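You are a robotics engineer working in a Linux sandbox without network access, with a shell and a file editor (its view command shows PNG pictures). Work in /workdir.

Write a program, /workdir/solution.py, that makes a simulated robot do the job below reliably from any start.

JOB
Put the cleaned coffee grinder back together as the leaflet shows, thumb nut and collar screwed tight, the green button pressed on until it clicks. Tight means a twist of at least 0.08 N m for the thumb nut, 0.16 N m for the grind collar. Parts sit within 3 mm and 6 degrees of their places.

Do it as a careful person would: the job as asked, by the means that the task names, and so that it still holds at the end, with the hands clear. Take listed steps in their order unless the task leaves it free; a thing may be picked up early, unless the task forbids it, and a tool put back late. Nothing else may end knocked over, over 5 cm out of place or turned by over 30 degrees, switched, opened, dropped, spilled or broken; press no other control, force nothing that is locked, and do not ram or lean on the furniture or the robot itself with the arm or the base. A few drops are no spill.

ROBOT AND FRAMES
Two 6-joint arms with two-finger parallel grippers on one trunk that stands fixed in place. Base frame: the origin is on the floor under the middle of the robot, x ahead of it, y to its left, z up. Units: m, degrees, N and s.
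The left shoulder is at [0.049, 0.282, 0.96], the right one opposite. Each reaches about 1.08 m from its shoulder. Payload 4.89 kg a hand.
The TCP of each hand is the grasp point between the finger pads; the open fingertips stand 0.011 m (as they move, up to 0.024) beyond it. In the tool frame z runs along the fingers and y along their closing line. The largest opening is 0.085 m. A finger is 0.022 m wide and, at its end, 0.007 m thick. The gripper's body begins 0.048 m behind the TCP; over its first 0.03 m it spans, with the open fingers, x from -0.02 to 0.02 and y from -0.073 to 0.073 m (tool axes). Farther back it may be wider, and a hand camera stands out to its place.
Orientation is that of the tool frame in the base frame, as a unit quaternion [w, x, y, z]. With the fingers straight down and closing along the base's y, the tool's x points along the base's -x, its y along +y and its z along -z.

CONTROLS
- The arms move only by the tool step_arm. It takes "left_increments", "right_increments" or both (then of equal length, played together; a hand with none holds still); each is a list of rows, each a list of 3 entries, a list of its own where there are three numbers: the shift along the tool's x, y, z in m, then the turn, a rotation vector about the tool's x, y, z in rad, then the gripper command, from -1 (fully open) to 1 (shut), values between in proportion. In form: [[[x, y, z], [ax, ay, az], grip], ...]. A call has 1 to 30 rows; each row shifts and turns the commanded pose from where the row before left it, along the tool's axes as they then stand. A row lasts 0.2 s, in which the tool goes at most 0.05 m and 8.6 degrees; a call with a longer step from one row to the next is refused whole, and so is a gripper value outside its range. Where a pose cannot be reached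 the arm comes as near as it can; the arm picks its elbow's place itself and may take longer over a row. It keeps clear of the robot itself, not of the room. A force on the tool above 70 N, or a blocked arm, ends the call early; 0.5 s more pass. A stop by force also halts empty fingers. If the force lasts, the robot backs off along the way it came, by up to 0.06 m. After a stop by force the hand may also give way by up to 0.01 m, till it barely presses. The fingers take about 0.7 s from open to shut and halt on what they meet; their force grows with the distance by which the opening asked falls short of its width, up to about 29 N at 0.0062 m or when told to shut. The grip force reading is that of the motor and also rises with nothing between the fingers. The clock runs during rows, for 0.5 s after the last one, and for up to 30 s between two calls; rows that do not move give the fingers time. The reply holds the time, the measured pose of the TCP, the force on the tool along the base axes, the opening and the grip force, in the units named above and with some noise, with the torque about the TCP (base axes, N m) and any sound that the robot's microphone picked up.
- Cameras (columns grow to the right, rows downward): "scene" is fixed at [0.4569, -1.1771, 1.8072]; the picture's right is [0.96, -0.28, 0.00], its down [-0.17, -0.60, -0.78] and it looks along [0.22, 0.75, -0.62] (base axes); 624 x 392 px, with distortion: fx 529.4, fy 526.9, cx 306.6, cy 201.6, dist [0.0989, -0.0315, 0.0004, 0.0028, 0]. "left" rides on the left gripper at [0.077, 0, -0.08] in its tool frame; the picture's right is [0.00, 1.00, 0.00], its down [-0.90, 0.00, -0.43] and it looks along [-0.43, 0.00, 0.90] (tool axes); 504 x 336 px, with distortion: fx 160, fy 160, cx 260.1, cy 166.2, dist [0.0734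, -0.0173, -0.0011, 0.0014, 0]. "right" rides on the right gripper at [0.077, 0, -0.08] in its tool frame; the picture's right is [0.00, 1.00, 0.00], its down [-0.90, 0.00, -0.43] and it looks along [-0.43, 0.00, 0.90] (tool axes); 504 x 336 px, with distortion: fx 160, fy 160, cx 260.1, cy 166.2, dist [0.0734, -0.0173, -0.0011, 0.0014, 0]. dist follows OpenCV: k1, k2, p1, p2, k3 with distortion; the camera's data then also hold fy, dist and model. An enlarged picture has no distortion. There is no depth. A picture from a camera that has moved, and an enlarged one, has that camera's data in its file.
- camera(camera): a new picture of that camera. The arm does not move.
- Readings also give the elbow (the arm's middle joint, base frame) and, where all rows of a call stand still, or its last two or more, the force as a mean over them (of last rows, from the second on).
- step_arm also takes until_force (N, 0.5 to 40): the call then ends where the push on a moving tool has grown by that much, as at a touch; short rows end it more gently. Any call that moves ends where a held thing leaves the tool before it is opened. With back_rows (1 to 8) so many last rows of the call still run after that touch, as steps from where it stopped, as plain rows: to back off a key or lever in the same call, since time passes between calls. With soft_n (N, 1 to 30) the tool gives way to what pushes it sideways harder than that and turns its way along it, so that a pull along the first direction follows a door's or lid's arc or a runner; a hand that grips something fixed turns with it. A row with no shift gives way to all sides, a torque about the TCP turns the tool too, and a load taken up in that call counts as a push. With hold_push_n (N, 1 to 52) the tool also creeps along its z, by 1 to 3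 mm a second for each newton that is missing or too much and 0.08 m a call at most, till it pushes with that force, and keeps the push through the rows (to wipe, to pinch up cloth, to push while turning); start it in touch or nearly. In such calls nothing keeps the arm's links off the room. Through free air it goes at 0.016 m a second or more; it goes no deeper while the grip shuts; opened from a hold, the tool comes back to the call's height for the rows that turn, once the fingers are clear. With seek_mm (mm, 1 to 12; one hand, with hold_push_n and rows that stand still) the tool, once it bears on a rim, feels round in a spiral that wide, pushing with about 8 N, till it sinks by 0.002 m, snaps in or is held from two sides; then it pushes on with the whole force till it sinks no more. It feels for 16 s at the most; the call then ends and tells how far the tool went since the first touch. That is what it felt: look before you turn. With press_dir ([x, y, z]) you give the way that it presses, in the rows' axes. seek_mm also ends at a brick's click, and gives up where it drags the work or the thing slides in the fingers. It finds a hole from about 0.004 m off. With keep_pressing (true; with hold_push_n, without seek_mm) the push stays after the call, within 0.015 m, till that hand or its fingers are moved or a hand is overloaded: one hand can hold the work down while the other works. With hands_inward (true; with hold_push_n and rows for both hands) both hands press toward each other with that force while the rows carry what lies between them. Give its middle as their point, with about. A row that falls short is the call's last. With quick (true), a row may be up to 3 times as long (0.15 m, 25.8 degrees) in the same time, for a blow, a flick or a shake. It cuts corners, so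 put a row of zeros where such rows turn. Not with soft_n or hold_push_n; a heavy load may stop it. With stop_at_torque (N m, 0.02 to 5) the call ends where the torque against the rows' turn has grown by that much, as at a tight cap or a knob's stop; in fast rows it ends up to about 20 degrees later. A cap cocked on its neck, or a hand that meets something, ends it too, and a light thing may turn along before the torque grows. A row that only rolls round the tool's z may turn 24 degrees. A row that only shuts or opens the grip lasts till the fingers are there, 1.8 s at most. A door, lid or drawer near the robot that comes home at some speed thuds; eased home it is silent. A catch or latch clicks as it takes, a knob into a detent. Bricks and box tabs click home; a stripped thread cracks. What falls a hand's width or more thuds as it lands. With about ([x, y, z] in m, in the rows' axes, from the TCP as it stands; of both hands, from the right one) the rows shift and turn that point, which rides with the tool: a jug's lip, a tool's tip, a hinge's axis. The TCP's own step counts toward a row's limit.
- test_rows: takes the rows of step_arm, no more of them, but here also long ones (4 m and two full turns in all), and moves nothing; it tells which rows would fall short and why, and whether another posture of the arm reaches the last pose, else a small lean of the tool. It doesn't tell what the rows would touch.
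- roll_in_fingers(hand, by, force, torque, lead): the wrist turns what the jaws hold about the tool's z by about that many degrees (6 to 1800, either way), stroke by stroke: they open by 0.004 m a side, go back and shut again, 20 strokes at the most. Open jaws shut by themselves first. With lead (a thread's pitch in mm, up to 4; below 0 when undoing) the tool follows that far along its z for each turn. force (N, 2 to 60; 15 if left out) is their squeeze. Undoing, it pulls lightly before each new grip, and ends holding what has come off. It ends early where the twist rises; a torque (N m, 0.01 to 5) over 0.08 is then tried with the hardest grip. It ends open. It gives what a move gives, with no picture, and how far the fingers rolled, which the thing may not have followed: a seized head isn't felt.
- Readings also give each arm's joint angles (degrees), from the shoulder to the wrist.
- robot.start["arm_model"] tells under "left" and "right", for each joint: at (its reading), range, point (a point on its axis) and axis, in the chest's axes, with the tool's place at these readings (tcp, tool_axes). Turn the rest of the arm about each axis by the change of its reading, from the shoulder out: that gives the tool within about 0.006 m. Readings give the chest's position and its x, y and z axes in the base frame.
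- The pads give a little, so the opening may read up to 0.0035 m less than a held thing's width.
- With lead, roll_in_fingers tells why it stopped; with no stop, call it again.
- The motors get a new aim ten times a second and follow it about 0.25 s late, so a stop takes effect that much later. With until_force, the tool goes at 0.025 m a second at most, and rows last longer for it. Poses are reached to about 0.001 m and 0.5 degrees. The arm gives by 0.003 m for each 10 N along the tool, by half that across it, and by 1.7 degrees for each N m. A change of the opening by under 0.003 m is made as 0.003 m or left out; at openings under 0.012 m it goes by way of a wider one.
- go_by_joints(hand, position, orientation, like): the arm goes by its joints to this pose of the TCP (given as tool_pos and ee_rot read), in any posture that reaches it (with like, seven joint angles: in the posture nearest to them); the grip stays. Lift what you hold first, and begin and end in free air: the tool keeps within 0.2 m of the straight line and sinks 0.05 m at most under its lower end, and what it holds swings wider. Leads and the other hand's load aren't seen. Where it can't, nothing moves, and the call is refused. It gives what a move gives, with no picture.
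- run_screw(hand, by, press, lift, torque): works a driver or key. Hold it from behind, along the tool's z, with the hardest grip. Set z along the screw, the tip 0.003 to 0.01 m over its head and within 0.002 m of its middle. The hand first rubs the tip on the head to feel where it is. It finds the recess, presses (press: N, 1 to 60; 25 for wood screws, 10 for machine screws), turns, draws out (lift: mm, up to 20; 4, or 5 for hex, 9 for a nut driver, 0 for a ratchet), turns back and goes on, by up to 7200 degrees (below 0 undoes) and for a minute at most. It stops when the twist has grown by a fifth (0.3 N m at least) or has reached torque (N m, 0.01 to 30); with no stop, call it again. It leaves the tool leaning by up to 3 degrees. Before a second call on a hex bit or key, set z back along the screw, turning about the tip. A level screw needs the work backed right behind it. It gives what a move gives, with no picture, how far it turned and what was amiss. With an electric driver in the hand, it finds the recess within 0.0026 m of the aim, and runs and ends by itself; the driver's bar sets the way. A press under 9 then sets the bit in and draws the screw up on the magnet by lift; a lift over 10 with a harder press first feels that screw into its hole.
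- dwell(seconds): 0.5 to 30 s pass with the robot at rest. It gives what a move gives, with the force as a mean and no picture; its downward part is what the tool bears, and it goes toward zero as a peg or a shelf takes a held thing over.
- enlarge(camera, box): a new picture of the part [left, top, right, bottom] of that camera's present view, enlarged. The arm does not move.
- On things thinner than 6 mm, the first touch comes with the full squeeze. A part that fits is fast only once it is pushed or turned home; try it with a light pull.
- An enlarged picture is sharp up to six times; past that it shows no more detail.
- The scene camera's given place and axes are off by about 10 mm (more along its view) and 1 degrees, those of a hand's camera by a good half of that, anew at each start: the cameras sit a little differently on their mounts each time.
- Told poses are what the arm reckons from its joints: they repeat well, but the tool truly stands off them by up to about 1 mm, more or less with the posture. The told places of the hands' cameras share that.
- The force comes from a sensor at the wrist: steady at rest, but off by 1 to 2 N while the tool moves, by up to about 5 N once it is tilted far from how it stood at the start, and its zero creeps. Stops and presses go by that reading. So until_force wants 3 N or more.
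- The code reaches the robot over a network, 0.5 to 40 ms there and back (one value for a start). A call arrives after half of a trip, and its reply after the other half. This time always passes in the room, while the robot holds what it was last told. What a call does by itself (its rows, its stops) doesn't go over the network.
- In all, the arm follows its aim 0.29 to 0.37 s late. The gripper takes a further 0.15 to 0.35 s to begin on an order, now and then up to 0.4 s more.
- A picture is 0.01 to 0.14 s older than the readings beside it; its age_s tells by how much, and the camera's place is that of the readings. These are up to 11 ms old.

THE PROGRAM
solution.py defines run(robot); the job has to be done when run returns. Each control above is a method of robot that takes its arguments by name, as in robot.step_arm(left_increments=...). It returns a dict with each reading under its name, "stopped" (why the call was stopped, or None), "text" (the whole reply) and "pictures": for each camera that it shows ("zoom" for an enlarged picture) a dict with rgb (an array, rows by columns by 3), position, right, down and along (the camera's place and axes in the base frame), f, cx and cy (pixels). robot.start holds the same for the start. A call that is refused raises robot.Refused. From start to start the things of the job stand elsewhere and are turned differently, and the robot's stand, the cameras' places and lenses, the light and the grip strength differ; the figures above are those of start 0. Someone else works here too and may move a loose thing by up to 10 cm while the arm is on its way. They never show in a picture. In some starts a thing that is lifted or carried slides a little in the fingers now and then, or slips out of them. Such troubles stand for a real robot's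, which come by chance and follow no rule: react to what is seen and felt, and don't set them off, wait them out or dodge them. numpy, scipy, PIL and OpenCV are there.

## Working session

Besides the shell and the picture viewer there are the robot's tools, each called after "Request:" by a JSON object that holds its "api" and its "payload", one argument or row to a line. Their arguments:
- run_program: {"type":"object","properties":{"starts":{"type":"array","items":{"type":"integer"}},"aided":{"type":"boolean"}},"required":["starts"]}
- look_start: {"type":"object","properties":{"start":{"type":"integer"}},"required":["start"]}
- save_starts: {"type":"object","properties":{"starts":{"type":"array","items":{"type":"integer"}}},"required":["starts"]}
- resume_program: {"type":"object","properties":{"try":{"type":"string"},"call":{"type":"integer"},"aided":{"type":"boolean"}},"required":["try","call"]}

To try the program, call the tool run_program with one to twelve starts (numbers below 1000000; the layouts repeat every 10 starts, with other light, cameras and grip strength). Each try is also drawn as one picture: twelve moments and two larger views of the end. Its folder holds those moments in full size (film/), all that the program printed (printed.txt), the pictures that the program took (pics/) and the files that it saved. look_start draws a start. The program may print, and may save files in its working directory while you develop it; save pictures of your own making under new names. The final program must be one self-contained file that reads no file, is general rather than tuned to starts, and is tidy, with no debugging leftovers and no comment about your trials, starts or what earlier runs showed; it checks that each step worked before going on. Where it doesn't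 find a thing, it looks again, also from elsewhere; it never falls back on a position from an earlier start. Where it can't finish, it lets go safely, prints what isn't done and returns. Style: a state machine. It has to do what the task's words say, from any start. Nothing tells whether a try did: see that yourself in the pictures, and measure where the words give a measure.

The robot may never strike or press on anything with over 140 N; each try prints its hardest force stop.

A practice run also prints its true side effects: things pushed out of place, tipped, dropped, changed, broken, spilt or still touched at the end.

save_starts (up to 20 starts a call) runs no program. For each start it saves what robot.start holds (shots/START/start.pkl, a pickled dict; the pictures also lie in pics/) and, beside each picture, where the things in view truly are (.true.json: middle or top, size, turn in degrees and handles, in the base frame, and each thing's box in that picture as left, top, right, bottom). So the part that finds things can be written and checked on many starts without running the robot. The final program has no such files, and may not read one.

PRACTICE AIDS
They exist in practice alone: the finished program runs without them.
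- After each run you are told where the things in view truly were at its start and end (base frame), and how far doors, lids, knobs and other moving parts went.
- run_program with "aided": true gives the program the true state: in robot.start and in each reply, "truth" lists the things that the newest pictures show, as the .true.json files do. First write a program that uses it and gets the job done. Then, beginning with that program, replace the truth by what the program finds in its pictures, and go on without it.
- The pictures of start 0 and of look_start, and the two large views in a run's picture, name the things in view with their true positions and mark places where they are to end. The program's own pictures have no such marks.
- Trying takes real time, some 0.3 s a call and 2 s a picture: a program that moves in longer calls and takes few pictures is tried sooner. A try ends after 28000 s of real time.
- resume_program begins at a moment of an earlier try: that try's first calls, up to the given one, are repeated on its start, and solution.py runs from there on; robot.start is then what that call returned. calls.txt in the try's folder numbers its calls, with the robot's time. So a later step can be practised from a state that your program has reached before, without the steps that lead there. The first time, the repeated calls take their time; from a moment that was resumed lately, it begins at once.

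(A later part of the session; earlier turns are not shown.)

```bash
cd /workdir && cat src/30_vision* src/35_find*
```

```text
# ---------------------------------------------------------------- pictures

def told_camera(picture):
    axes = np.array([picture["right"], picture["down"], picture["along"]], float).T
    return Frame(np.array(picture["position"], float), Rotation.from_matrix(axes).as_matrix())


def sample(image, pixels, interpolation=cv2.INTER_LINEAR):
    flat = np.clip(pixels.reshape(-1, 2), -9, 9999).astype(np.float32)
    padded = np.resize(flat, (len(flat) // 1000 + 1, 1000, 2))
    values = cv2.remap(image, padded, None, interpolation, borderMode=cv2.BORDER_REPLICATE)
    return values.reshape(-1, *image.shape[2:])[:len(flat)].reshape(*pixels.shape[:-1], *image.shape[2:])


def ramp(value, none, full):
    return np.clip((value - none) / (full - none), 0, 1)


def colour_maps(image):
    """Colour classes by two ratios that hardly change with the light."""
    red, green, blue = np.moveaxis(image, -1, 0)
    redness, yellowness = (red - green) / (red + green + 4), (green - blue) / (green + blue + 4)
    grey = ramp(yellowness, 0.26, 0.16) * ramp(np.abs(redness - 0.05), 0.25, 0.15)
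    deep = ramp(yellowness, 0.42, 0.54)
    return {"grey": grey,
            "white": grey * ramp(green, 14, 34),
            "black": np.maximum(grey * ramp(green, 70, 30), ramp(red, 16, 8)),
            "wood": ramp(yellowness, 0.16, 0.25) * ramp(yellowness, 0.66, 0.54) * ramp(np.abs(redness - 0.24), 0.2, 0.14),
            "vivid": np.maximum(deep * ramp(redness, 0.02, 0.1), ramp(redness, 0.38, 0.48)),
            "orange": deep * ramp(redness, 0.28, 0.35),
            "red": ramp(redness, 0.4, 0.5) * ramp(yellowness, 0.62, 0.5),
            "green": ramp(redness, -0.08, -0.22),
            "ticks": grey * ramp(green / (cv2.morphologyEx(green, cv2.MORPH_OPEN, np.ones((11, 11))) + 8), 1.5, 2.2)}


def edge_strength(change, contrast):
    return np.where(contrast.any(-1), np.maximum((change * contrast).sum(-1), 0), np.linalg.norm(change, axis=-1))


class View:
    """A picture, the place of its camera and the solids that hide things in it."""

    def __init__(self, picture, camera, blockers=()):
        self.camera, self.blockers = camera, list(blockers)
        self.focal = np.array([picture["f"], picture.get("fy", picture["f"])])
        self.centre = np.array([picture["cx"], picture["cy"]])
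        self.distortion = picture.get("dist", (0.0, 0.0))
        self.image = cv2.GaussianBlur(np.asarray(picture["rgb"], np.float32), (0, 0), 0.8)
        self.size = np.array(self.image.shape[1::-1])
        self.cache = {}

    def project(self, points):
        local = self.camera.into(points)
        flat = local[..., :2] / np.maximum(local[..., 2:], 1e-3)
        square = np.minimum((flat ** 2).sum(-1, keepdims=True), 4)
        return flat * (1 + self.distortion[0] * square + self.distortion[1] * square ** 2) * self.focal + self.centre

    def holds(self, pixels, border=4):
        return ((pixels > border) & (pixels < self.size - 1 - border)).all(-1)

    def pixels_per_metre(self, point):
        return self.focal[0] / max(self.camera.into(point)[2], 0.02)

    def slopes(self, blur):
        """Gradients of the colour's logarithm along the columns and the rows."""
        if blur not in self.cache:
            soft = cv2.GaussianBlur(np.log(self.image + 8), (0, 0), blur)
            self.cache[blur] = [cv2.Sobel(soft, -1, a, 1 - a) * blur / 8 for a in (1, 0)]
        return self.cache[blur]

    def colour(self, name):
        """How much each pixel has the named colour, from 0 to 1."""
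        if name.startswith("not "):
            return 1 - self.colour(name[4:])
        if name not in self.cache:
            self.cache.update(colour_maps(self.image))
        return self.cache[name]

    def share(self, name, points):
        """How much of each set of points in the picture shows the colour; 0 where most lie outside."""
        pixels = self.project(points)
        inside = self.holds(pixels, 0)
        return (sample(self.colour(name), pixels) * inside).sum(-1) / np.maximum(inside.sum(-1), 0.6 * inside.shape[-1])

    def outline(self, edges, frame):
        """The edge samples in sight: their points, their normals in the picture, their contrast."""
        eye = frame.into(self.camera.p)
        rows = edges(eye)
        across = unit(np.cross(rows[:, TANGENT], rows[:, POINT] - eye))
        across *= np.sign((across * rows[:, OUTWARD]).sum(1))[:, None]
        points = frame.out(rows[:, POINT] + across * rows[:, FILLET, None])
        pixels = self.project(points)
        along = unit(self.project(points + 1e-4 * rows[:, TANGENT] @ frame.R.T) - pixels)
        normal = np.stack([along[:, 1], -along[:, 0]], 1)
        normal *= np.sign((normal * (self.project(points + 1e-4 * across @ frame.R.T) - pixels)).sum(1))[:, None]
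        seen = self.holds(pixels) & ~hidden(points, self.camera.p, self.blockers)
        return points[seen], normal[seen], rows[seen, CONTRAST]

    def edge_support(self, edges, frame, shifts, blur):
        """For each shift of the frame and each edge sample, how well the picture's slopes agree (up to 1)."""
        points, normal, contrast = self.outline(edges, frame)
        if not len(points):
            return np.zeros((len(shifts), 0))
        pixels = self.project(points + shifts[:, None])
        dx, dy = (sample(slope, pixels) for slope in self.slopes(blur))
        outward = dx * normal[:, :1] + dy * normal[:, 1:]
        agreement = (outward ** 2).sum(-1) / ((dx ** 2 + dy ** 2).sum(-1) + 1e-9)
        strength = edge_strength(outward, contrast)
        return (2 * agreement - 1) * strength / (strength + 0.08)

    def find_edges(self, pixels, normal, contrast, reach):
        """The offset of the best edge along each normal, and whether there is one."""
        offsets = span(reach + 1.5, 0.5)
        colours = sample(self.image, pixels[:, None] + normal[:, None] * offsets[:, None], cv2.INTER_CUBIC)
        change, offsets = colours[:, 4:] - colours[:, :-4], offsets[3:-3]
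        strength = edge_strength(change, contrast[:, None])
        before, here, after = strength[:, :-2], strength[:, 1:-1], strength[:, 2:]
        peaks = here * (here >= before) * (here > after)
        best = np.arange(len(here)), (peaks / (1 + (offsets / reach) ** 2)).argmax(1)
        between = (before[best] - after[best]) / np.minimum(before[best] - 2 * here[best] + after[best], -1e-6)
        return offsets[best[1]] + 0.25 * np.clip(between, -1, 1), peaks[best] > 2.5


def best_shift(views, edges, frame, shifts, step):
    """The frame moved by that one of the shifts at which its edges are best supported."""
    columns = []
    for view in views:
        blur = max(1, round(0.6 * step * view.pixels_per_metre(frame.p)))
        columns.append(view.edge_support(edges, frame, shifts, blur))
    table = np.hstack(columns)
    score = table.sum(1) / max(table.shape[1], 20)
    return frame.shifted(shifts[score.argmax()]), float(score.max())


def fit_edges(views, edges, start, freedom, prior=None, reaches=(7, 4, 2.5, 2.5)):
    """Fits a frame so that its edges lie on those of the pictures.

    `freedom` holds how far it may plausibly be from the prior: three shifts (mm) and three
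    turns (degrees). Returns the frame and the share of the edge samples that were matched.
    """
    prior, freedom = prior or start, np.array(freedom, float)
    free = freedom > 0
    change = np.r_[(start.p - prior.p) / MM, np.degrees(Rotation.from_matrix(start.R @ prior.R.T).as_rotvec())]

    def misses(values):
        change[free] = values
        frame = prior.nudged(change)
        return np.concatenate([((view.project(frame.out(local)) - pixels) * normal).sum(1)
                               for view, local, pixels, normal in matches])

    for reach in reaches:
        frame, matches, total = prior.nudged(change), [], 0
        for view in views:
            points, normal, contrast = view.outline(edges, frame)
            if len(points):
                pixels = view.project(points)
                offset, found = view.find_edges(pixels, normal, contrast, reach)
                pixels = pixels + normal * offset[:, None]
                matches.append((view, frame.into(points[found]), pixels[found], normal[found]))
                total += len(points)
        if sum(len(match[1]) for match in matches) < 12:
            return start, 0.0
        tolerance = np.concatenate([np.full(len(local), max(1, MODEL_ERROR * view.pixels_per_metre(frame.out(local[0]))))
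                                    for view, local, _, _ in matches if len(local)])
        for width in (reach / 2, reach / 4):
            weight = 3 / np.sqrt(1 + (misses(change[free]) / width) ** 2) / reach / tolerance
            result = least_squares(lambda x: np.r_[misses(x) * weight, x / freedom[free]], change[free], method="lm")
            left_over = misses(result.x)
    return prior.nudged(change), float((np.abs(left_over) < tolerance).sum() / total)


def calibrate_on_fingers(pictures, nominal, opening):
    """The camera's true frame in the tool frame, and the quality of that fit."""
    views = [View(picture, nominal) for picture in pictures]
    rows = pad_edges(opening)
    tool = Frame()
    for half, step in ((24 * MM, 1.5 * MM), (2.5 * MM, 0.5 * MM)):
        tool, _ = best_shift(views, lambda eye: rows, tool, grid(*[span(half, step)] * 3), step)
    tool, quality = fit_edges(views, lambda eye: rows, tool, (9, 9, 9, 1, 1, 1), reaches=(9, 7, 5, 4, 2.5, 2.5))
    return tool.inverse() @ nominal, quality


# ---------------------------------------------------------------- finding things

def level_shifts(half, step):
    return grid(span(half, step), span(half, step), [0])


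def colour_match(view, part, places):
    """How well the picture's colours suit the part standing at each of the places."""
    score = np.ones(len(places))
    near = heading(view.camera.p - places)
    for name, radius, height, half in part.colours:
        alive = np.flatnonzero(score > 0.1)
        if len(alive):
            angles = near[alive, None] + np.linspace(-half, half, 13)[:-1] + half / 12 + (180 if half < 0 else 0)
            score[alive] *= view.share(name, places[alive, None] + (radial(angles) * radius + UP * height) * MM)
    return score


def sightings(view, part, places, step, count=3):
    """The likeliest spots of a standing part, by colour and outline: a list of (score, frame)."""
    places = places[view.holds(view.project(places + UP * part.colours[0][2] * MM), 10)]
    score, found = colour_match(view, part, places), []
    for _ in range(4 * count):
        if len(found) == count or not len(score) or score.max() <= 0.1:
            break
        colours, place = score.max(), places[score.argmax()]
        score[np.linalg.norm(places - place, axis=1) < 12 * MM] = 0
        rim = place + radial(np.arange(0, 360, 30)) * part.colours[0][1] * MM + UP * part.colours[0][2] * MM
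        if hidden(rim, view.camera.p, view.blockers).mean() < 0.5:
            frame, _ = best_shift([view], part.edges, Frame(place), level_shifts(8 * MM, step / 2), step / 2)
            frame, outline = best_shift([view], part.edges, frame, level_shifts(step / 2, step / 6), step / 6)
            found.append((outline * np.sqrt(colours), frame))
    return found


def odd_places(view, part, places, known, count=3):
    """Where the counter looks least like bare wood over a patch of the part's size: a list of (score, place)."""
    eye, found = view.camera.p, []
    places = places[view.holds(view.project(places))]
    places = places[~hidden(places, eye, view.blockers + known, 6 * MM, 0.003)]
    if not len(places):
        return found
    odd = np.maximum(view.colour("not wood"), ramp(np.hypot(*view.slopes(1)).max(-1), 0.04, 0.1))
    odd = sample(cv2.dilate(odd, np.ones((3, 3))), view.project(places))
    patches = KDTree(places).query_ball_point(places, 1.3 * part.extent)
    score = np.array([odd[patch].sum() for patch in patches]) / max(map(len, patches))
    while len(found) < count and score.max() > SIGHTING_SCORE:
        place = places[score.argmax()]
        found.append((score.max(), place + (eye - place) * LEVEL * min(part.radius, part.height) / (eye - place)[2]))
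        score[np.linalg.norm(places - place, axis=1) < part.extent + 0.025] = 0
    return found


def spot_red_housing(views, counter):
    """A rough place of the grinder: where all the views see red."""
    places = grid(np.arange(0.4, 1.2, 0.01), np.arange(-0.8, 0.8, 0.01), [counter])
    core = grid(*[span(0.03, 0.03)] * 2, [0.04, 0.07, 0.1])
    score = np.sum([np.sqrt(view.share("red", places[:, None] + core)) for view in views], 0)
    return places[score.argmax()] if score.max() > 0.6 else None


def find_grinder(views, near, edges, before):
    """The grinder's frame near a rough place, or None. If it was seen before, it still faces much the same way."""
    plate = grid(np.linspace(70, 130, 5), span(60, 20), [14]) * MM

    def scored(starts, half, step):
        found = [best_shift(views, edges, start, level_shifts(half, step), step) for start in starts]
        found = [(score - (not before) * max(view.share("wood", frame.out(plate)) for view in views), frame)
                 for frame, score in found]
        return sorted(found, key=lambda candidate: -candidate[0])

    rough = scored(spins(Frame(near), before.yaw + span(40, 5) if before else np.arange(0, 360, 5)), 0.05, 5 * MM)
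    fine = scored([start for _, frame in rough[:4] for start in spins(frame, span(4, 1))], 6 * MM, 2 * MM)
    print("grinder scores", [round(c[0], 2) for c in rough[:4]], round(fine[0][0], 2), (fine[0][1].p - near) / MM)  #D
    return fit_edges(views, edges, fine[0][1], (5, 5, 5, 0, 0, 3))[0] if rough[0][0] > 0.3 else None


def find_leaflet(views, grinder):
    """The leaflet's frame: a light board with the counter's wood before and beside it."""
    half = LEAFLET_HALF_WIDTH
    rims = [leaflet_points(np.linspace(6 - half, half - 6, 12), [8]),
            leaflet_points([8 - half, half - 8], np.linspace(10, 200, 8))]
    beyond = [grid([12], np.linspace(-half, half, 12), [0]) * MM,
              leaflet_points([-half - 14, half + 14], np.linspace(5, 70, 6))]
    best, places, yaws = None, grid(np.arange(0.55, 1.1, 0.01), grinder.p[1] + span(0.8, 0.01), grinder.p[2:]), span(45, 3)
    for _ in range(2):
        results = []
        for view, yaw in itertools.product(views, yaws):
            score = np.ones(len(places))
            for name, points in zip(("white", "white", "wood", "wood"), rims + beyond):
                alive = score > 0.2
                score[alive] *= view.share(name, places[alive, None] + points @ turn("z", 180 + yaw).T)
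            results.append((score.max(), yaw, places[score > score.max() - 0.01].mean(0)))
        score, yaw, place = max(results, key=lambda result: result[0])
        best = Frame(place, turn("z", 180 + yaw)) if score > 0.25 else None
        places, yaws = place + level_shifts(0.02, 2 * MM), yaw + span(3, 0.5)
    return best


def find_wall(views, grinder):
    """A frame on the counter's far edge, with x into the wall: the wood ends there and at the near edge."""
    results = []
    places = grinder.p + grid(np.arange(0.06, COUNTER_DEPTH, 4 * MM), [0], [0])
    for yaw in span(30, 0.5):
        score = 0
        for view, (depth, out) in itertools.product(views, ((0, radial(yaw)), (-COUNTER_DEPTH, -radial(yaw)))):
            edge = places[:, None] + grid([depth], span(0.5, 0.02), [0]) @ turn("z", yaw).T
            wood = [sample(view.colour("wood"), view.project(edge + out * by)) for by in (-0.008, 0.008, 0.05, 0.1)]
            score = score + (wood[0] * np.prod(1 - np.array(wood[1:]), 0) * view.holds(view.project(edge))).sum(1)
        results.append((score.max(), Frame(places[score.argmax()], turn("z", yaw))))
    return max(results, key=lambda result: result[0])[1]


def locate_loose(view, part, expected):
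    """The frame of a part that stands or lies about as it is expected to, or None."""
    shifts = level_shifts(0.003 if expected.lying else 0.012, 0.6 * MM)
    frame, _ = best_shift([view], part.edges, expected, shifts, 0.6 * MM)
    frame, quality = fit_edges([view], part.edges, frame, (5, 5, 0.5, 0, 0, 1.0 * expected.lying))
    frame = frame.shifted((expected.p - frame.p) * UP)
    print(" seen", part.name, (frame.p - expected.p)[:2] / MM, round(quality, 2))  #D
    unmoved = np.linalg.norm(part.middle(frame) - part.middle(expected)) < 2 * MM
    if quality < (FAIR_FIT if unmoved else CLEAR_FIT) * (1 if expected.upright else 0.6):
        return None
    if part in (RING, PADDLE) and frame.upright:
        return turn_to_tabs(view, frame) if part is RING else turn_to_ribs(view, frame)
    return frame


def support(views, part, frame):
    """How well the pictures bear out the part's outline in the frame."""
    return best_shift(views, part.edges, frame, np.zeros((1, 3)), 0.5 * MM)[1]


def band_share(view, part, frame):
    """How much of the part's band shows its colour, if the part lies in the frame."""
    name, radius, height = part.band
    points = (radial(np.arange(360)) * radius + UP * height) * MM
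    behind = part.bodies[0].contains(points + 3 * MM * unit(frame.into(view.camera.p) - points))
    return (sample(view.colour(name), view.project(frame.out(points))) * ~behind).mean()


def ranked(views, edges, starts, shifts, step):
    """Each of the frames at its best shift, the best supported first."""
    found = [best_shift(views, edges, start, shifts, step) for start in starts]
    return [frame for frame, _ in sorted(found, key=lambda candidate: -candidate[1])]


def swung_frames(part, frame, angles):
    return [frame.swung(part.middle(frame), angle) for angle in angles]


def locate_fallen(views, part, place, reach):
    """The frame of a part that lies any way up within reach of a place, and how well its outline is supported."""
    results, step = [], part.extent / 8
    for tilt in (0, *part.rests):
        lying = bool(tilt % 180)
        starts = [part.resting(place, tilt, yaw) for yaw in span(180 * lying, 12)]
        rough = ranked(views, part.edges, starts, level_shifts(reach, step), step)
        opposite = [frame for frame in rough if frame.R[:2, 2] @ rough[0].R[:2, 2] < -0.3]
        for start in rough[:2] + opposite[:1]:
            starts = swung_frames(part, start, span(6 * lying, 3))
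            start = ranked(views, part.edges, starts, level_shifts(step, step / 4), step / 4)[0]
            frame, _ = fit_edges(views, part.edges, start, (3, 3, 0.5, 0, 0, 3 * lying))
            score = support(views, part, frame)
            marks = np.mean([band_share(view, part, frame) for view in views]) if part.band else 0
            weight = 1 + min(4 * marks, 0.4) + 0.05 * (not tilt)
            results.append((score * weight, frame.shifted((start.p - frame.p) * UP), score))
    print(" lies", part.name, *[f"{r[1].tilt:.0f}/{heading(r[1].R[:, 2]):.0f}:{r[0]:.2f}" for r in sorted(results, key=lambda r: -r[0])[:5]])  #D
    return max(results, key=lambda result: result[0])[1:]


def locate(views, edges, expected, shifts, tilted, freedom, enough=GOOD_FIT):
    """A frame and the quality of its fit: the expected one, unless a shifted or a tilted one is clearly better."""
    frame, quality = fit_edges(views, edges, expected, (1, 1, 1, 0, 0, 0), reaches=(9, 5, 3, 3))
    for starts, free in (([expected], (*freedom[:3], 0, 0, 0)), (tilted, freedom)):
        if quality < enough:
            start, _ = max((best_shift(views, edges, start, shifts, 1.5 * MM) for start in starts), key=lambda s: s[1])
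            other = fit_edges(views, edges, start, free, reaches=(9, 5, 3, 3))
            frame, quality = other if other[1] > quality + 1 - GOOD_FIT else (frame, quality)
    return frame, quality


def locate_in_fingers(view, load):
    """The frame of a held part, which may have slid or swung between the pads. The view is in the tool frame."""
    pads = Frame(0.012 * UP)
    swung = [pads @ Frame(R=R) @ pads.inverse() @ load.frame for R in turn("y", span(36, 6))]
    shifts = grid(span(0.018, 1.5 * MM), [0], np.arange(-0.006, 0.025, 1.5 * MM))
    return locate([view], load.edges, load.frame, shifts, swung, (3, 1, 3, 0.5, 4, 0.5))


def tilted_frames(part, frame, tilts, step):
    """The part's frame tilted about its middle, to all sides in steps of about so many degrees."""
    middle = Frame(part.middle(frame))
    return [middle @ Frame(R=turn("z", way) @ turn("y", tilt) @ turn("z", -way)) @ middle.inverse() @ frame
            for tilt in tilts for way in np.linspace(0, 360, int(360 * np.sin(np.radians(tilt)) / step) + 2)[1:]]


def locate_on_seat(views, part, seat, enough):
    """The frame of a part that has been let go over its seat: it may be stuck or cocked."""
    shifts = grid(*[span(10 * MM, 2 * MM)] * 2, np.arange(0, 0.031, 3 * MM))
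    return locate(views, part.edges, seat, shifts, tilted_frames(part, seat, (8, 16, 24), 9), (3, 3, 3, 4, 4, 0), enough)


def locate_perched(views, part, seat):
    """The frame of a part that has tumbled beside its seat and lies there any way up, or None."""
    step = max(part.extent / 5, 3.5 * MM)
    shifts = grid(*[span(0.025, step)] * 2, np.arange(min(CAP_HEIGHT - part.seat[2], 0) * MM, 0.035, step))
    starts = ranked(views, part.edges, tilted_frames(part, seat, range(0, 181, 20), 20), shifts, step)[:30]
    starts = [frame for start in starts for frame in tilted_frames(part, start, (0, 9), 9) + swung_frames(part, start, (-9, 9))]
    starts = ranked(views, part.edges, starts, grid(*[span(1.5 * step, step / 2.5)] * 3), step / 2.5)[:12]
    fits = [fit_edges(views, part.edges, start, (4, 4, 4, 12, 12, 12), reaches=(9, 7, 5, 3, 3))[0] for start in starts]
    frame = max(fits, key=lambda fit: support(views, part, fit))
    print(" perched", seat.into(part.middle(frame)) / MM, frame.tilt, support(views, part, frame))  #D
    return frame if support(views, part, frame) > PERCHED_SUPPORT else None


def turn_to_tabs(view, frame):
    """The ring burr's frame, turned so that its red tabs lie along y."""
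    tab = grid(span(4, 1), [22.5, 24.5], np.linspace(1, 9, 5)) * MM
    tabs = np.vstack([tab, tab * (1, -1, 1)])
    turned = spins(frame, span(90, 1)[:-1])
    score = view.share("red", np.array([candidate.out(tabs) for candidate in turned]))
    weight = ramp(score, 0.7 * score.max(), score.max() + 1e-6)
    angle = heading(weight @ radial(2 * span(90, 1)[:-1])) / 2
    return frame @ Frame(R=turn("z", angle))


def turn_to_ribs(view, frame):
    """The paddle wheel's frame, turned so that two of its ribs lie along y."""
    turned = spins(frame, span(30, 1)[:-1])
    return max(turned, key=lambda candidate: best_shift([view], rib_edges, candidate, np.zeros((1, 3)), 0.8 * MM)[1])
```

```bash
cd /workdir && cat src/40_plan*
```

```text
# ---------------------------------------------------------------- planning

MOST_LEAN, MOST_TURN = 70, 108
RELAY_COST, SLIDE_COST, BLIND_COST, HOPELESS = 4.0, 5.0, 3.0, 20.0
SLIDE_HOVER, TOUCH_HOVER, CUP_SLIDE = 0.05, 0.03, 30
CROSSING_HEIGHT, OPEN_HEIGHT, BERTH = 0.096, 1.19, 0.013
BOWS = np.vstack([0 * UP] + [out * radial(np.arange(0, 360, 45)) for out in (0.025, 0.06, 0.12)])


def hand_spheres(opening):
    """Spheres (x, y, z, radius) in the tool frame: those of the fingertips and those of the rest."""
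    half, tip = opening / MM / 2, fingertip_reach(opening) / MM
    tips = [(x, half + 3.5, tip - z, 3.5) for x in (-8, 0, 8) for z in (3.2, 12, 23, 34)]
    tips += [(0, half + 7, tip - z, 6.5) for z in (13, 24)]
    links = np.vstack([np.linspace((7, half + 8, tip - 38, 7), (7, half + 26, tip - 51, 7), 3),
                       np.linspace((5, half + 26, tip - 51, 8), (5, 55 + half / 6, -64 - half / 1.85, 9), 4)[1:],
                       np.linspace((14, half + 7, tip - 44, 6), (14, 13, -77, 6), 4)])
    rest = np.vstack([links, links * (-1, 1, 1, 1), (0, 20, -70, 21), (0, 12, -100, 31), (-44, 8, -88, 15), (-44, 8, -104, 15)])
    middle = [(82, 0, -91, 21), (58, 0, -108, 14)] + [(0, 0, -z, 41) for z in (122, 160, 200)]
    mirror = np.array([1, -1, 1, 1])
    return np.vstack([tips, tips * mirror]) * MM, np.vstack([rest, rest * mirror, middle]) * MM


def stack(frames):
    return np.array([frame.p for frame in frames]), np.array([frame.R for frame in frames])


def tool_angles(frame):
    return Rotation.from_matrix(frame.R @ tool_axes(0, 0)).as_euler("ZYX", True)


def angle_change(a, b, about=0.0):
    """The change of the tool's angles between two frames, with the turn about the vertical nearest to `about`."""
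    return wrap(tool_angles(b) - tool_angles(a) - (about, 0, 0)) + (about, 0, 0)


def blend(a, b, rows, change):
    shares = np.arange(1, rows + 1) / rows
    turns = Rotation.from_euler("ZYX", tool_angles(a) + np.outer(shares, change), True).as_matrix() @ tool_axes(0, 0)
    return [Frame(a.p + (b.p - a.p) * share, R) for share, R in zip(shares, turns)]


@dataclass
class Load:
    """A part in the fingers, with its frame in the tool frame."""
    part: Part
    frame: Frame
    squash: float = 0  # the share of its width by which it is squeezed

    def solid(self, tool):
        return self.part.solid(tool @ self.frame)

    def edges(self, eye):
        rows, across = self.part.edges(eye), self.frame.R[1]
        rows[:, POINT] -= np.outer(rows[:, POINT] @ across * self.squash, across)
        return rows

    def spheres(self):
        rings = [np.c_[radial(np.arange(0, 360, 30)) * (r1 - 2) + UP * z, np.full(12, 2)]
                 for _, r1, z0, z1 in self.part.tubes for z in (z0 + 2, z1 - 2)]
        spheres = np.vstack(rings) * MM
        return np.c_[self.frame.out(spheres[:, :3]), spheres[:, 3]]


def grasps(part, grips=()):
    """The ways to hold a part from above: each a grip, and the tool frame in the frame of the part."""
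    for grip, lean in itertools.product(grips or part.grips, LEANS):
        axes, tip = tool_axes(0, lean), fingertip_reach(grip.width * MM)
        lead = np.clip(0.4 * lean, -6, 6) * (not grip.offset) if grip.width else 8.5 * np.sign(lean)
        contact, corner = axes @ (lead * MM, 0, tip), axes @ (np.sign(lean) * 11 * MM, 0, tip)
        slant = 0.01 * np.tan(np.radians(lean)) * bool(grip.offset)
        grasp = Frame(np.array([slant - contact[0], grip.offset * MM, grip.height * MM - corner[2]]), axes)
        if not grip.width or keeps_off(part, grip, grasp):
            yield replace(grip, lean=lean, cost=grip.cost + ((lean + 3) / 25) ** 2), grasp


def keeps_off(part, grip, grasp):
    """Whether only the fingertips touch the part."""
    spheres = hand_spheres(grip.width * MM)[1]
    return (part.solid(grasp.inverse()).distance(spheres[:, :3]) > spheres[:, 3]).all()


def fallen_grasps(part, before, after):
    """The ways to hold a part that is to go from one tilt to another: across its waist, or by its two ends."""
    width, height = part.waist
    leans = np.arange(max(before, after) - MOST_LEAN + 2, min(before, after) + MOST_LEAN, 5 if before - after > 95 else 10).round()
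    for depths, lean in itertools.product((range(3, 14), [2.5]), np.r_[leans, -leans]):
        pads = grid(span(6, 1), [0], depths)
        axes, ups = tool_axes(0, lean), turn("y", -np.sign(lean) * np.array([before, after])) @ UP
        corners = height * UP + (pads[:, None] + [(-8, 0, -3), (8, 0, -3)]) @ axes.T
        taken, put = (corners @ ups.T).min(1).T - 3 + [[part.lift(before) / MM], [part.lift(after) / MM]]
        costs = (13 - pads[:, 2] + np.abs(pads[:, 0]) / 2 - np.minimum(put, 0)) / 8 + HOPELESS * (taken < 0.5)
        best = costs.argmin()
        grip = Grip(width, taken[best], squash=part.grips[0].squash, cost=costs[best], lean=lean, drop=max(-put[best], 0))
        grasp = Frame(height * MM * UP + axes @ (pads[best] * MM - fingertip_reach(width * MM) * UP), axes)
        if keeps_off(part, grip, grasp):
            yield grip, grasp
    if abs(before - 90) < 5 and abs(after - 90) < 5 and part.height < FULL_OPENING:
        beyond = min(part.radius - 1.5 * MM, 0.03 - part.radius) - fingertip_reach(part.height)
        grasp = Frame(np.array([0, -beyond, part.height / 2]), turn("x", 90))
        yield Grip(part.height / MM, 1.5, cost=2), Frame(R=turn("z", 90)) @ grasp


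def spins(frame, angles):
    return [frame @ Frame(R=R) for R in turn("z", angles)]


@dataclass
class Station:
    """Where a part is taken or put: its frame there and its shifts on the way in, the last one first."""
    frame: Frame
    track: list
    taking: bool = False
    keyed: bool = False


@dataclass
class Room:
    """Where things stand, as far as it is known."""
    grinder: Frame = None
    leaflet: Frame = None
    wall: Frame = None
    loose: dict = field(default_factory=dict)
    fitted: tuple = ()
    misses: Counter = field(default_factory=Counter)  # how often each grip has failed

    @property
    def counter(self):
        return self.grinder.p[2]

    @property
    def missing(self):
        return [part for part in LEAFLET_ORDER if part not in self.fitted and part not in self.loose]

    def seat(self, part):
        return self.grinder @ Frame(np.array(part.seat) * MM)

    def seat_station(self, part, grip):
        clear = max(part.entry + 12, part.height / MM - grip.height + 12)
        track = [(0, 0, grip.release), (0, 0, (grip.release + clear) / 2), (0, 0, clear)]
        if part is CUP:
            track += [(CUP_SLIDE, 0, 0), (CUP_SLIDE, 0, 18)]
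        return Station(self.seat(part), np.array(track) @ self.grinder.R.T * MM, keyed=part is RING)

    def at_step(self, part):
        """The room as it will be when it is this part's turn."""
        before = LEAFLET_ORDER[:LEAFLET_ORDER.index(part)]
        return replace(self.without(before), fitted=before)

    def solids(self, without=None):
        solids = [Solid(self.grinder, GRINDER_BOXES, () if without is CHAMBER else GRINDER_TUBES)]
        solids += [part.solid(self.seat(part)) for part in self.fitted if part is not without]
        solids += [Solid(frame, tubes=part.tubes, margin=4 * MM) for part, frame in self.loose.items() if part is not without]
        if self.leaflet:
            solids.append(leaflet_solid(self.leaflet))
        return solids

    def edges(self, eye):
        """The edges in sight of the grinder and of the part that bears the next one, in the grinder's frame."""
        seats = {part: Frame(np.array(part.seat) * MM) for part in self.fitted}
        groups = {None: np.vstack([rim_edges(), housing_edges(eye), plate_edges(eye, BUTTON not in seats)])}
        for part in [part for part in self.fitted if part.bears][-1:]:
            groups[part] = part.edges(seats[part].into(eye))
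            groups[part][:, POINT] += seats[part].p
        return np.vstack([rows[~hidden(rows[:, POINT], eye, [p.solid(seats[p]) for p in seats if p is not owner])]
                          for owner, rows in groups.items()])

    def clearance(self, points, solids):
        gap = points[..., 2] - self.counter
        if self.wall:
            gap = np.minimum(gap, -self.wall.into(points)[..., 0] - 5 * MM)
        for solid in solids:
            near = np.linalg.norm(points - solid.frame.p, axis=-1) < solid.size + 0.1
            gap[near] = np.minimum(gap[near], solid.distance(points[near]))
        return gap

    def inset(self, points):
        """How far points lie behind the counter's front edge."""
        return self.wall.into(points)[..., 0] + COUNTER_DEPTH

    def places(self, middle, depth, width, step=2 * MM):
        """A grid on the counter round the grinder that spans so far to either side of a point."""
        places = grid(middle[0] + span(depth, step), middle[1] + span(width, step), [self.counter])
        places = places[np.abs(self.inset(places) - COUNTER_DEPTH / 2) < COUNTER_DEPTH / 2 - 5 * MM]
        return places[Solid(self.grinder, GRINDER_BOXES[:1]).distance(places + 7 * MM * UP) > 4 * MM]

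    def free_spots(self, part):
        """Bare places on the counter, well apart, the roomy ones between the arms first."""
        spots, chosen = grid(np.arange(0.6, 0.92, 0.02), self.grinder.p[1] + span(0.5, 0.02), [self.counter]), []
        flat = np.min([solid.distance(spots) for solid in self.solids(part)], 0) - part.extent
        merit = np.minimum(flat, 0.07) - 0.1 * np.abs(spots[:, 1]) - 0.1 * spots[:, 0]
        bare = (flat > 0.025) & (self.inset(spots) > 0.07)
        for spot in spots[bare][np.argsort(-merit[bare])]:
            if all(np.linalg.norm(spot - other) > 0.07 for other in chosen):
                chosen.append(spot)
        return chosen

    def without(self, parts):
        return replace(self, loose={part: frame for part, frame in self.loose.items() if part not in parts})

    def can_slide_grinder(self, goal):
        rim = grid(np.linspace(-60, 140, 11), span(70, 17.5), [14]) * MM
        points = np.vstack([frame.out(rim) for frame in slide(self.grinder, goal, 6)])
        others = [solid.distance(points).min() for solid in self.solids()[1 + len(self.fitted):]]
        return (min(others, default=1) > 0.012 and self.wall.into(points)[:, 0].max() < -0.02
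                and self.inset(goal.out(rim)).min() > 0.02)


def slide(a, b, steps):
    return [Frame(a.p + (b.p - a.p) * share, turn("z", wrap(b.yaw - a.yaw) * share) @ a.R)
            for share in np.arange(1, steps + 1) / steps]


def loose_station(part, grip, frame, taking):
    clear = (part.height - grip.height * MM if frame.upright or grip.offset else 1.3 * part.radius) + 0.025
    heights = [0 if taking else (3 + grip.drop) * MM, clear / 2, clear]
    return Station(frame, np.outer(heights, frame.R[:, 2] if grip.offset else UP), taking)


class Planner:
    """Judges tool poses for one arm and finds ways between them."""

    def __init__(self, arm, room, without=None):
        self.kinematics, self.room, self.solids = arm.kinematics, room, room.solids(without)

    def costs(self, p, R, opening, load=None, berth=0.0):
        """A cost for each tool pose: 0 with room and reach to spare, infinite where it cannot be taken."""
        spare, _, roll, (centre, knuckle, forearm_end, elbow) = self.kinematics.solve(p, R)
        lean = np.degrees(np.arccos(np.clip(-R[:, 2, 2], -1, 1)))
        cost = 3 * ramp(spare, 0.04, 0.008) ** 2 + ramp(np.abs(roll), 160, 173) + 2 * ramp(lean, 40, MOST_LEAN) ** 2
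        cost[(spare < 0.008) | (np.abs(roll) > 173) | (lean > MOST_LEAN)] = np.inf
        alive = np.isfinite(cost)
        if not alive.any():
            return cost
        tips, rest = hand_spheres(opening)
        groups = [(tips, -0.001, 0.0), (rest, 0.002, 0.014)] + ([(load.spheres(), 0.005, 0.015)] if load else [])
        groups = [(p[alive, None] + spheres[:, :3] @ R[alive].swapaxes(1, 2), spheres[:, 3], least, ample)
                  for spheres, least, ample in groups]
        arm = np.stack([centre, knuckle, *np.linspace(forearm_end, elbow, 6)], 1)[alive]
        for points, radii, least, ample in groups + [(arm, 0.06, 0.005, 0.03)]:
            gap = (self.room.clearance(points, self.solids) - radii).min(1)
            cost[alive] += np.where(gap < least + np.resize(berth, len(p))[alive], np.inf, 2 * ramp(gap, ample, least) ** 2)
        return cost

    def station_costs(self, station, grip, grasp):
        """For each spin of the part, the worst cost of the tool's poses along the station's track."""
        p, R = stack([frame @ grasp for frame in spins(station.frame, SPINS)])
        slant = np.abs(R[:, 2, 1]) * station.frame.lying
        worst = np.where(slant > slant.min() + 0.06, np.inf, 0.0)
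        stops = [(shift, grip.wide if station.taking else grip.slack) for shift in station.track]
        if station.taking and station.frame.p[2] > self.room.counter + CROSSING_HEIGHT:
            stops.append((station.track[0], grip.width * MM))
        for shift, opening in stops:
            alive = np.isfinite(worst)
            if alive.any():
                worst[alive] = np.maximum(worst[alive], self.costs(p[alive] + shift, R[alive], opening))
        if station.taking and np.isfinite(worst.min()):
            sight = np.linspace(station.frame.p + 6 * MM * UP, p + station.track[-1] + R @ CAMERA_MOUNT.p, 24)
            worst += BLIND_COST * (self.room.clearance(sight, self.solids).min(0) < 4 * MM)
            worst += (wrap(SPINS, grip.period) / 15) ** 2 if grip.period else 0
        return worst

    def vantage(self, hover, opening, load):
        """A pose near the hovering one from which the camera sees the seat of the held part."""
        shifts = np.unique([radial(angle) * out + UP * rise for angle in range(0, 360, 45)
                            for out in (0, 0.02, 0.04, 0.07, 0.1) for rise in (0, 0.02, 0.05)], axis=0)
        poses = [hover.shifted(shift) for shift in shifts]
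        points = self.room.seat(load.part).out(radial(np.arange(0, 360, 20)) * load.part.radius)
        covered = [hidden(points, pose.out(CAMERA_MOUNT.p), [hand_solid(pose, opening), load.solid(pose)]).mean()
                   for pose in poses]
        costs = self.costs(*stack(poses), opening, load) + 20 * np.linalg.norm(shifts, axis=1) + 6 * np.array(covered)
        return poses[costs.argmin()] if np.isfinite(costs.min()) else hover

    def lookout(self, part, frame, views):
        """A cost and a pose for a slanting look at a part: at one of its ends if it lies, and not as in the views."""
        middle, options = part.middle(frame), grid(*[span(0.18, 0.06)] * 2, (0.08, 0.14, 0.22), range(0, 360, 45), (0, 20))
        p, R = middle + options[:, :3], tool_axes(*options[:, 3:].T)
        local = ((middle + radial(np.arange(0, 360, 90)) * part.extent)[None] - p[:, None]) @ R
        framed = (unit(CAMERA_MOUNT.into(local))[..., 2] > 0.78).all(1)
        framed[framed] = ~hidden(local[framed], CAMERA_MOUNT.p, [hand_solid(Frame(), FULL_OPENING)]).any(1)
        p, R = p[framed], R[framed]
        rays = p + R @ CAMERA_MOUNT.p - middle
        sight = middle + np.linspace(0.1, 1, 24)[:, None, None] * rays
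        costs = (self.costs(p, R, FULL_OPENING, berth=BERTH) + 15 * np.linalg.norm(rays, axis=1)
                 + 12 * np.abs(unit(rays)[:, 2] - 0.75) - 4 * np.abs(unit(rays) @ (frame.R[:, 2] * LEVEL))
                 + 3 * BLIND_COST * ramp(self.room.clearance(sight, self.solids).min(0), part.radius, 0)
                 + sum(4 * ramp(unit(rays) @ unit(view.camera.p - middle), 0.5, 1) for view in views))
        return costs.min(), Frame(p[costs.argmin()], R[costs.argmin()])

    def yaw_change(self, a, b):
        """The turn about the vertical from one pose to another that the wrist's roll allows."""
        _, pan, roll, _ = self.kinematics.solve(*stack([a, b]))
        return np.diff(pan + roll)[0]

    def leg(self, a, b, bow, per_row=1):
        """Frames from one pose to another, so many to a row, on a way whose middle is shifted by the bow."""
        change = angle_change(a, b, self.yaw_change(a, b))
        length = np.linalg.norm(b.p - a.p) + np.linalg.norm(bow)
        count = per_row * int(max(length / TRAVEL_STEP, np.linalg.norm(change) / TURN_STEP, 3 * bow.any()) + 1)
        return [frame.shifted(4 * i * (count - i) / count ** 2 * bow) for i, frame in enumerate(blend(a, b, count, change), 1)]

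    def way_out(self, start, opening, load):
        """The nearest pose over or behind the start that counts as free."""
        back = unit((self.kinematics.base - start.p) * LEVEL)
        steps = sorted(itertools.product(np.arange(0, 0.09, 0.005), (0, 0.005, 0.015, 0.03)), key=lambda s: s[0] + 3 * s[1])
        poses = [start.shifted(rise * UP + draw * back) for rise, draw in steps]
        return poses[np.isfinite(self.costs(*stack(poses), opening, load)).argmax()]

    def retreat(self, start, opening, load):
        """Poses half a row apart that lead up and then back into the open, as far as the way is free."""
        back, slopes = unit((self.kinematics.base - start.p) * LEVEL), np.linspace(0, np.pi / 2, 7)
        steps = (np.outer(np.cos(slopes), UP) + np.outer(np.sin(slopes), back)) * TRAVEL_STEP / 2
        poses = [start]
        while poses[-1].p[2] < OPEN_HEIGHT or (self.kinematics.base - poses[-1].p) @ back > 0.45:
            options = [poses[-1].shifted(step) for step in steps]
            costs = np.minimum(self.costs(*stack(options), opening, load, BERTH), self.costs(*stack(options), opening, load) + 3)
            costs += slopes * (0.3 if poses[-1].p[2] < OPEN_HEIGHT else -0.3)
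            if not np.isfinite(costs.min()):
                break
            poses.append(options[costs.argmin()])
        return poses

    def floor(self, opening, load):
        """The TCP's height from which the hand and its load pass over all loose parts."""
        return self.room.counter + CROSSING_HEIGHT + (np.hypot(*load.frame.p[::2]) if load else fingertip_reach(opening))

    def route(self, start, goal, opening, load):
        """The shortest free way, or None. It crosses over the tops of the loose parts if it can."""
        def length(pair):
            a, b = ups[pair[0]].p, downs[pair[1]].p
            low = max(self.floor(opening, load) - min(a[2], b[2]), 0) * (np.linalg.norm((a - b)[:2]) > 0.05)
            return sum(pair) * TRAVEL_STEP / 2 + np.linalg.norm(a - b) + 5 * low

        limit = min(self.costs(*stack([start, goal]), opening, load).max() + 1.5, 9)
        ups, downs = (self.retreat(end, opening, load) for end in (start, goal))
        pairs = sorted(itertools.product(range(0, len(ups), 2), range(0, len(downs), 2)), key=length)
        for bow, (up, down) in itertools.product(BOWS, pairs):
            across = self.leg(ups[up], downs[down], bow)
            p, R = stack(self.leg(ups[up], downs[down], bow, 3))
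            berth = np.minimum(np.linalg.norm([p - start.p, p - goal.p], axis=2).min(0) / 3, BERTH)
            if self.costs(p, R, opening, load, berth).max() <= limit:
                return ups[2:up + 1:2] + across + downs[:down:2][::-1]
        return None


@dataclass
class Move:
    """Which arm takes a part, how it holds it, and the spot where it sets it down if not on its seat."""
    cost: float = np.inf
    arm: "Arm" = None
    part: Part = None
    grip: Grip = None
    grasp: Frame = None
    spot: Frame = None


def cheapest(*moves):
    return min([Move(), *moves], key=lambda move: move.cost)


def direct_move(room, arms, part, source, spot=None):
    best = Move()
    ways = grasps(part) if source.upright or not part.waist else fallen_grasps(part, source.tilt, spot.tilt)
    for (grip, grasp), arm in itertools.product(ways, arms):
        if grip.cost >= min(best.cost, HOPELESS):
            continue
        planner = Planner(arm, room, part)
        take = planner.station_costs(loose_station(part, grip, source, True), grip, grasp)
        if grip.cost + take.min() < best.cost:
            target = loose_station(part, grip, spot, False) if spot else room.seat_station(part, grip)
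            swing = np.abs(wrap(source.yaw + SPINS[:, None] - target.frame.yaw - SPINS)) / 600
            if target.keyed:
                swing[(SPINS[:, None] - SPINS) % 180 != 0] = np.inf
            cost = take + (planner.station_costs(target, grip, grasp) + swing).min(1) + grip.cost + room.misses[grip]
            best = cheapest(best, Move(cost.min(), arm, part, grip, Frame(R=turn("z", SPINS[cost.argmin()])) @ grasp, spot))
    return best


def relay(room, arms, part, best, stages):
    """The move, or else the first of two that go by way of a spot to a goal, if they are much easier."""
    for spot, goal in stages:
        later = RELAY_COST + direct_move(room, arms, part, spot, goal).cost if best.cost > RELAY_COST else np.inf
        if later < best.cost - 0.5:
            first = direct_move(room, arms, part, room.loose[part], spot)
            best = cheapest(best, replace(first, cost=first.cost + later))
    return best


def plan_move(room, arms, part):
    """The next move towards the part's seat. One that has fallen over is first turned so far that it ends standing."""
    source, places = room.loose[part], room.free_spots(part)[:6]
    if source.upright:
        return relay(room, arms, part, direct_move(room, arms, part, source), [(Frame(place), None) for place in places])
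    best, short = Move(), max(source.tilt - MOST_TURN, 0)
    layings = list(itertools.product(places[:4], range(0, 360, 45)))
    if np.tan(np.radians(short)) < 2 * part.radius / part.height:
        spots = [part.resting(place, short, yaw) for place, yaw in layings] if short else map(Frame, places)
        best = cheapest(*[direct_move(room, arms, part, source, spot) for spot in spots])
    tilt = source.tilt if source.lying else part.rests[0]
    return relay(room, arms, part, best, [(part.resting(place, tilt, yaw), part.resting(place, max(tilt - MOST_TURN, 0), yaw))
                                          for place, yaw in layings])


def plan_clearing(room, arms, part):
    """A move that takes a neighbour out of the way of a part that no hand can get at."""
    def gap(place):
        return np.linalg.norm(place - room.loose[part].p)

    near = sorted((other for other, frame in room.loose.items() if other is not part and frame.upright),
                  key=lambda other: gap(room.loose[other].p) - other.radius - other.height / 2)
    for count, other in enumerate(near[:3], 1):
        if plan_move(room.without(near[:count]), arms, part).arm:
            places = [place for place in room.free_spots(other) if gap(place) > 0.2]
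            return cheapest(*[direct_move(room, arms, other, room.loose[other], Frame(place)) for place in places[:6]])
    return Move()


def hardship(room, arms, part, taking):
    """The cost of the easiest way to take a part, or to seat it."""
    best, room = HOPELESS, room.at_step(part)
    for (grip, grasp), arm in itertools.product(grasps(part), arms):
        if grip.cost < best - 0.2:
            station = loose_station(part, grip, room.loose[part], True) if taking else room.seat_station(part, grip)
            best = min(best, grip.cost + Planner(arm, room, part).station_costs(station, grip, grasp).min())
    return best


def plan_press(room, arms, part):
    """An arm, rather the first, and its tool frame with the shut fingertips on top of the part."""
    best, station = (np.inf, None, None), Station(room.seat(part).shifted(part.height * UP), np.outer([0, TOUCH_HOVER], UP))
    for (grip, grasp), arm in itertools.product(grasps(part, [FINGERTIPS]), arms):
        cost = Planner(arm, room, part).station_costs(station, grip, grasp) + grip.cost + 0.5 * arms.index(arm)
        if cost.min() < best[0]:
            best = cost.min(), arm, spins(station.frame, SPINS)[cost.argmin()] @ grasp
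    return best[1:]


def plan_slide(room, arms):
    """A move of the grinder by its chamber that is worth its while, where the hands have too little room."""
    steps = [(part, True) for part in room.loose]
    steps += [(part, False) for part in (BUTTON, CUP, GUARD, LID) if part not in room.fitted]
    costs = {step: hardship(room, arms, *step) for step in steps}
    steps.sort(key=lambda step: -costs[step])
    best = Move(sum(costs.values()) - SLIDE_COST)
    if costs[steps[0]] < SLIDE_COST:
        return best
    middle, shifts = room.grinder.out((0.02, 0, 0)), radial(np.arange(0, 360, 45))
    for angle, shift in itertools.product((0, -22, 22, -45, 45), np.vstack([0 * UP, 0.035 * shifts, 0.07 * shifts])):
        goal = room.grinder.swung(middle, angle).shifted(shift)
        cost = (angle / 25) ** 2 + (np.linalg.norm(shift) / 0.04) ** 2 if room.can_slide_grinder(goal) else np.inf
        for step in steps:
            if cost < best.cost:
                cost += hardship(replace(room, grinder=goal), arms, *step)
        for (grip, grasp), arm, spin in itertools.product(grasps(CHAMBER), arms, (-90, 90)):
            if cost + grip.cost / 2 < best.cost:
                grasp = Frame(R=turn("z", spin)) @ grasp
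                worst = max(Planner(arm, replace(room, grinder=frame), CHAMBER).costs(
                    *stack([frame @ grasp, (frame @ grasp).shifted(SLIDE_HOVER * UP)]), grip.wide).max()
                    for frame in (room.grinder, goal))
                best = cheapest(best, Move(cost + (grip.cost + worst) / 2, arm, CHAMBER, grip, grasp, goal))
    return best


def plan_stroke(room, arms, part):
    """An arm, rather the first, and its tool frames, a row apart, for a long clockwise stroke round a screwed part."""
    best, station = (np.inf, None, None), Station(room.seat(part).shifted(1.5 * MM * UP), np.outer([0, 0.035], UP))
    for (grip, grasp), arm in itertools.product(grasps(part), arms):
        costs = Planner(arm, room, part).station_costs(station, grip, grasp)
        for rows in (24, 18, 14, 10, 6):
            windows = (np.arange(len(SPINS))[:, None] - np.arange(rows + 1)) % len(SPINS)
            cost = costs[windows].max(1) + grip.cost + 30 / rows + 0.5 * arms.index(arm)
            if cost.min() < best[0]:
                best = cost.min(), arm, [frame @ grasp for frame in spins(station.frame, SPINS[windows[cost.argmin()]])]
    return best[1:]
```

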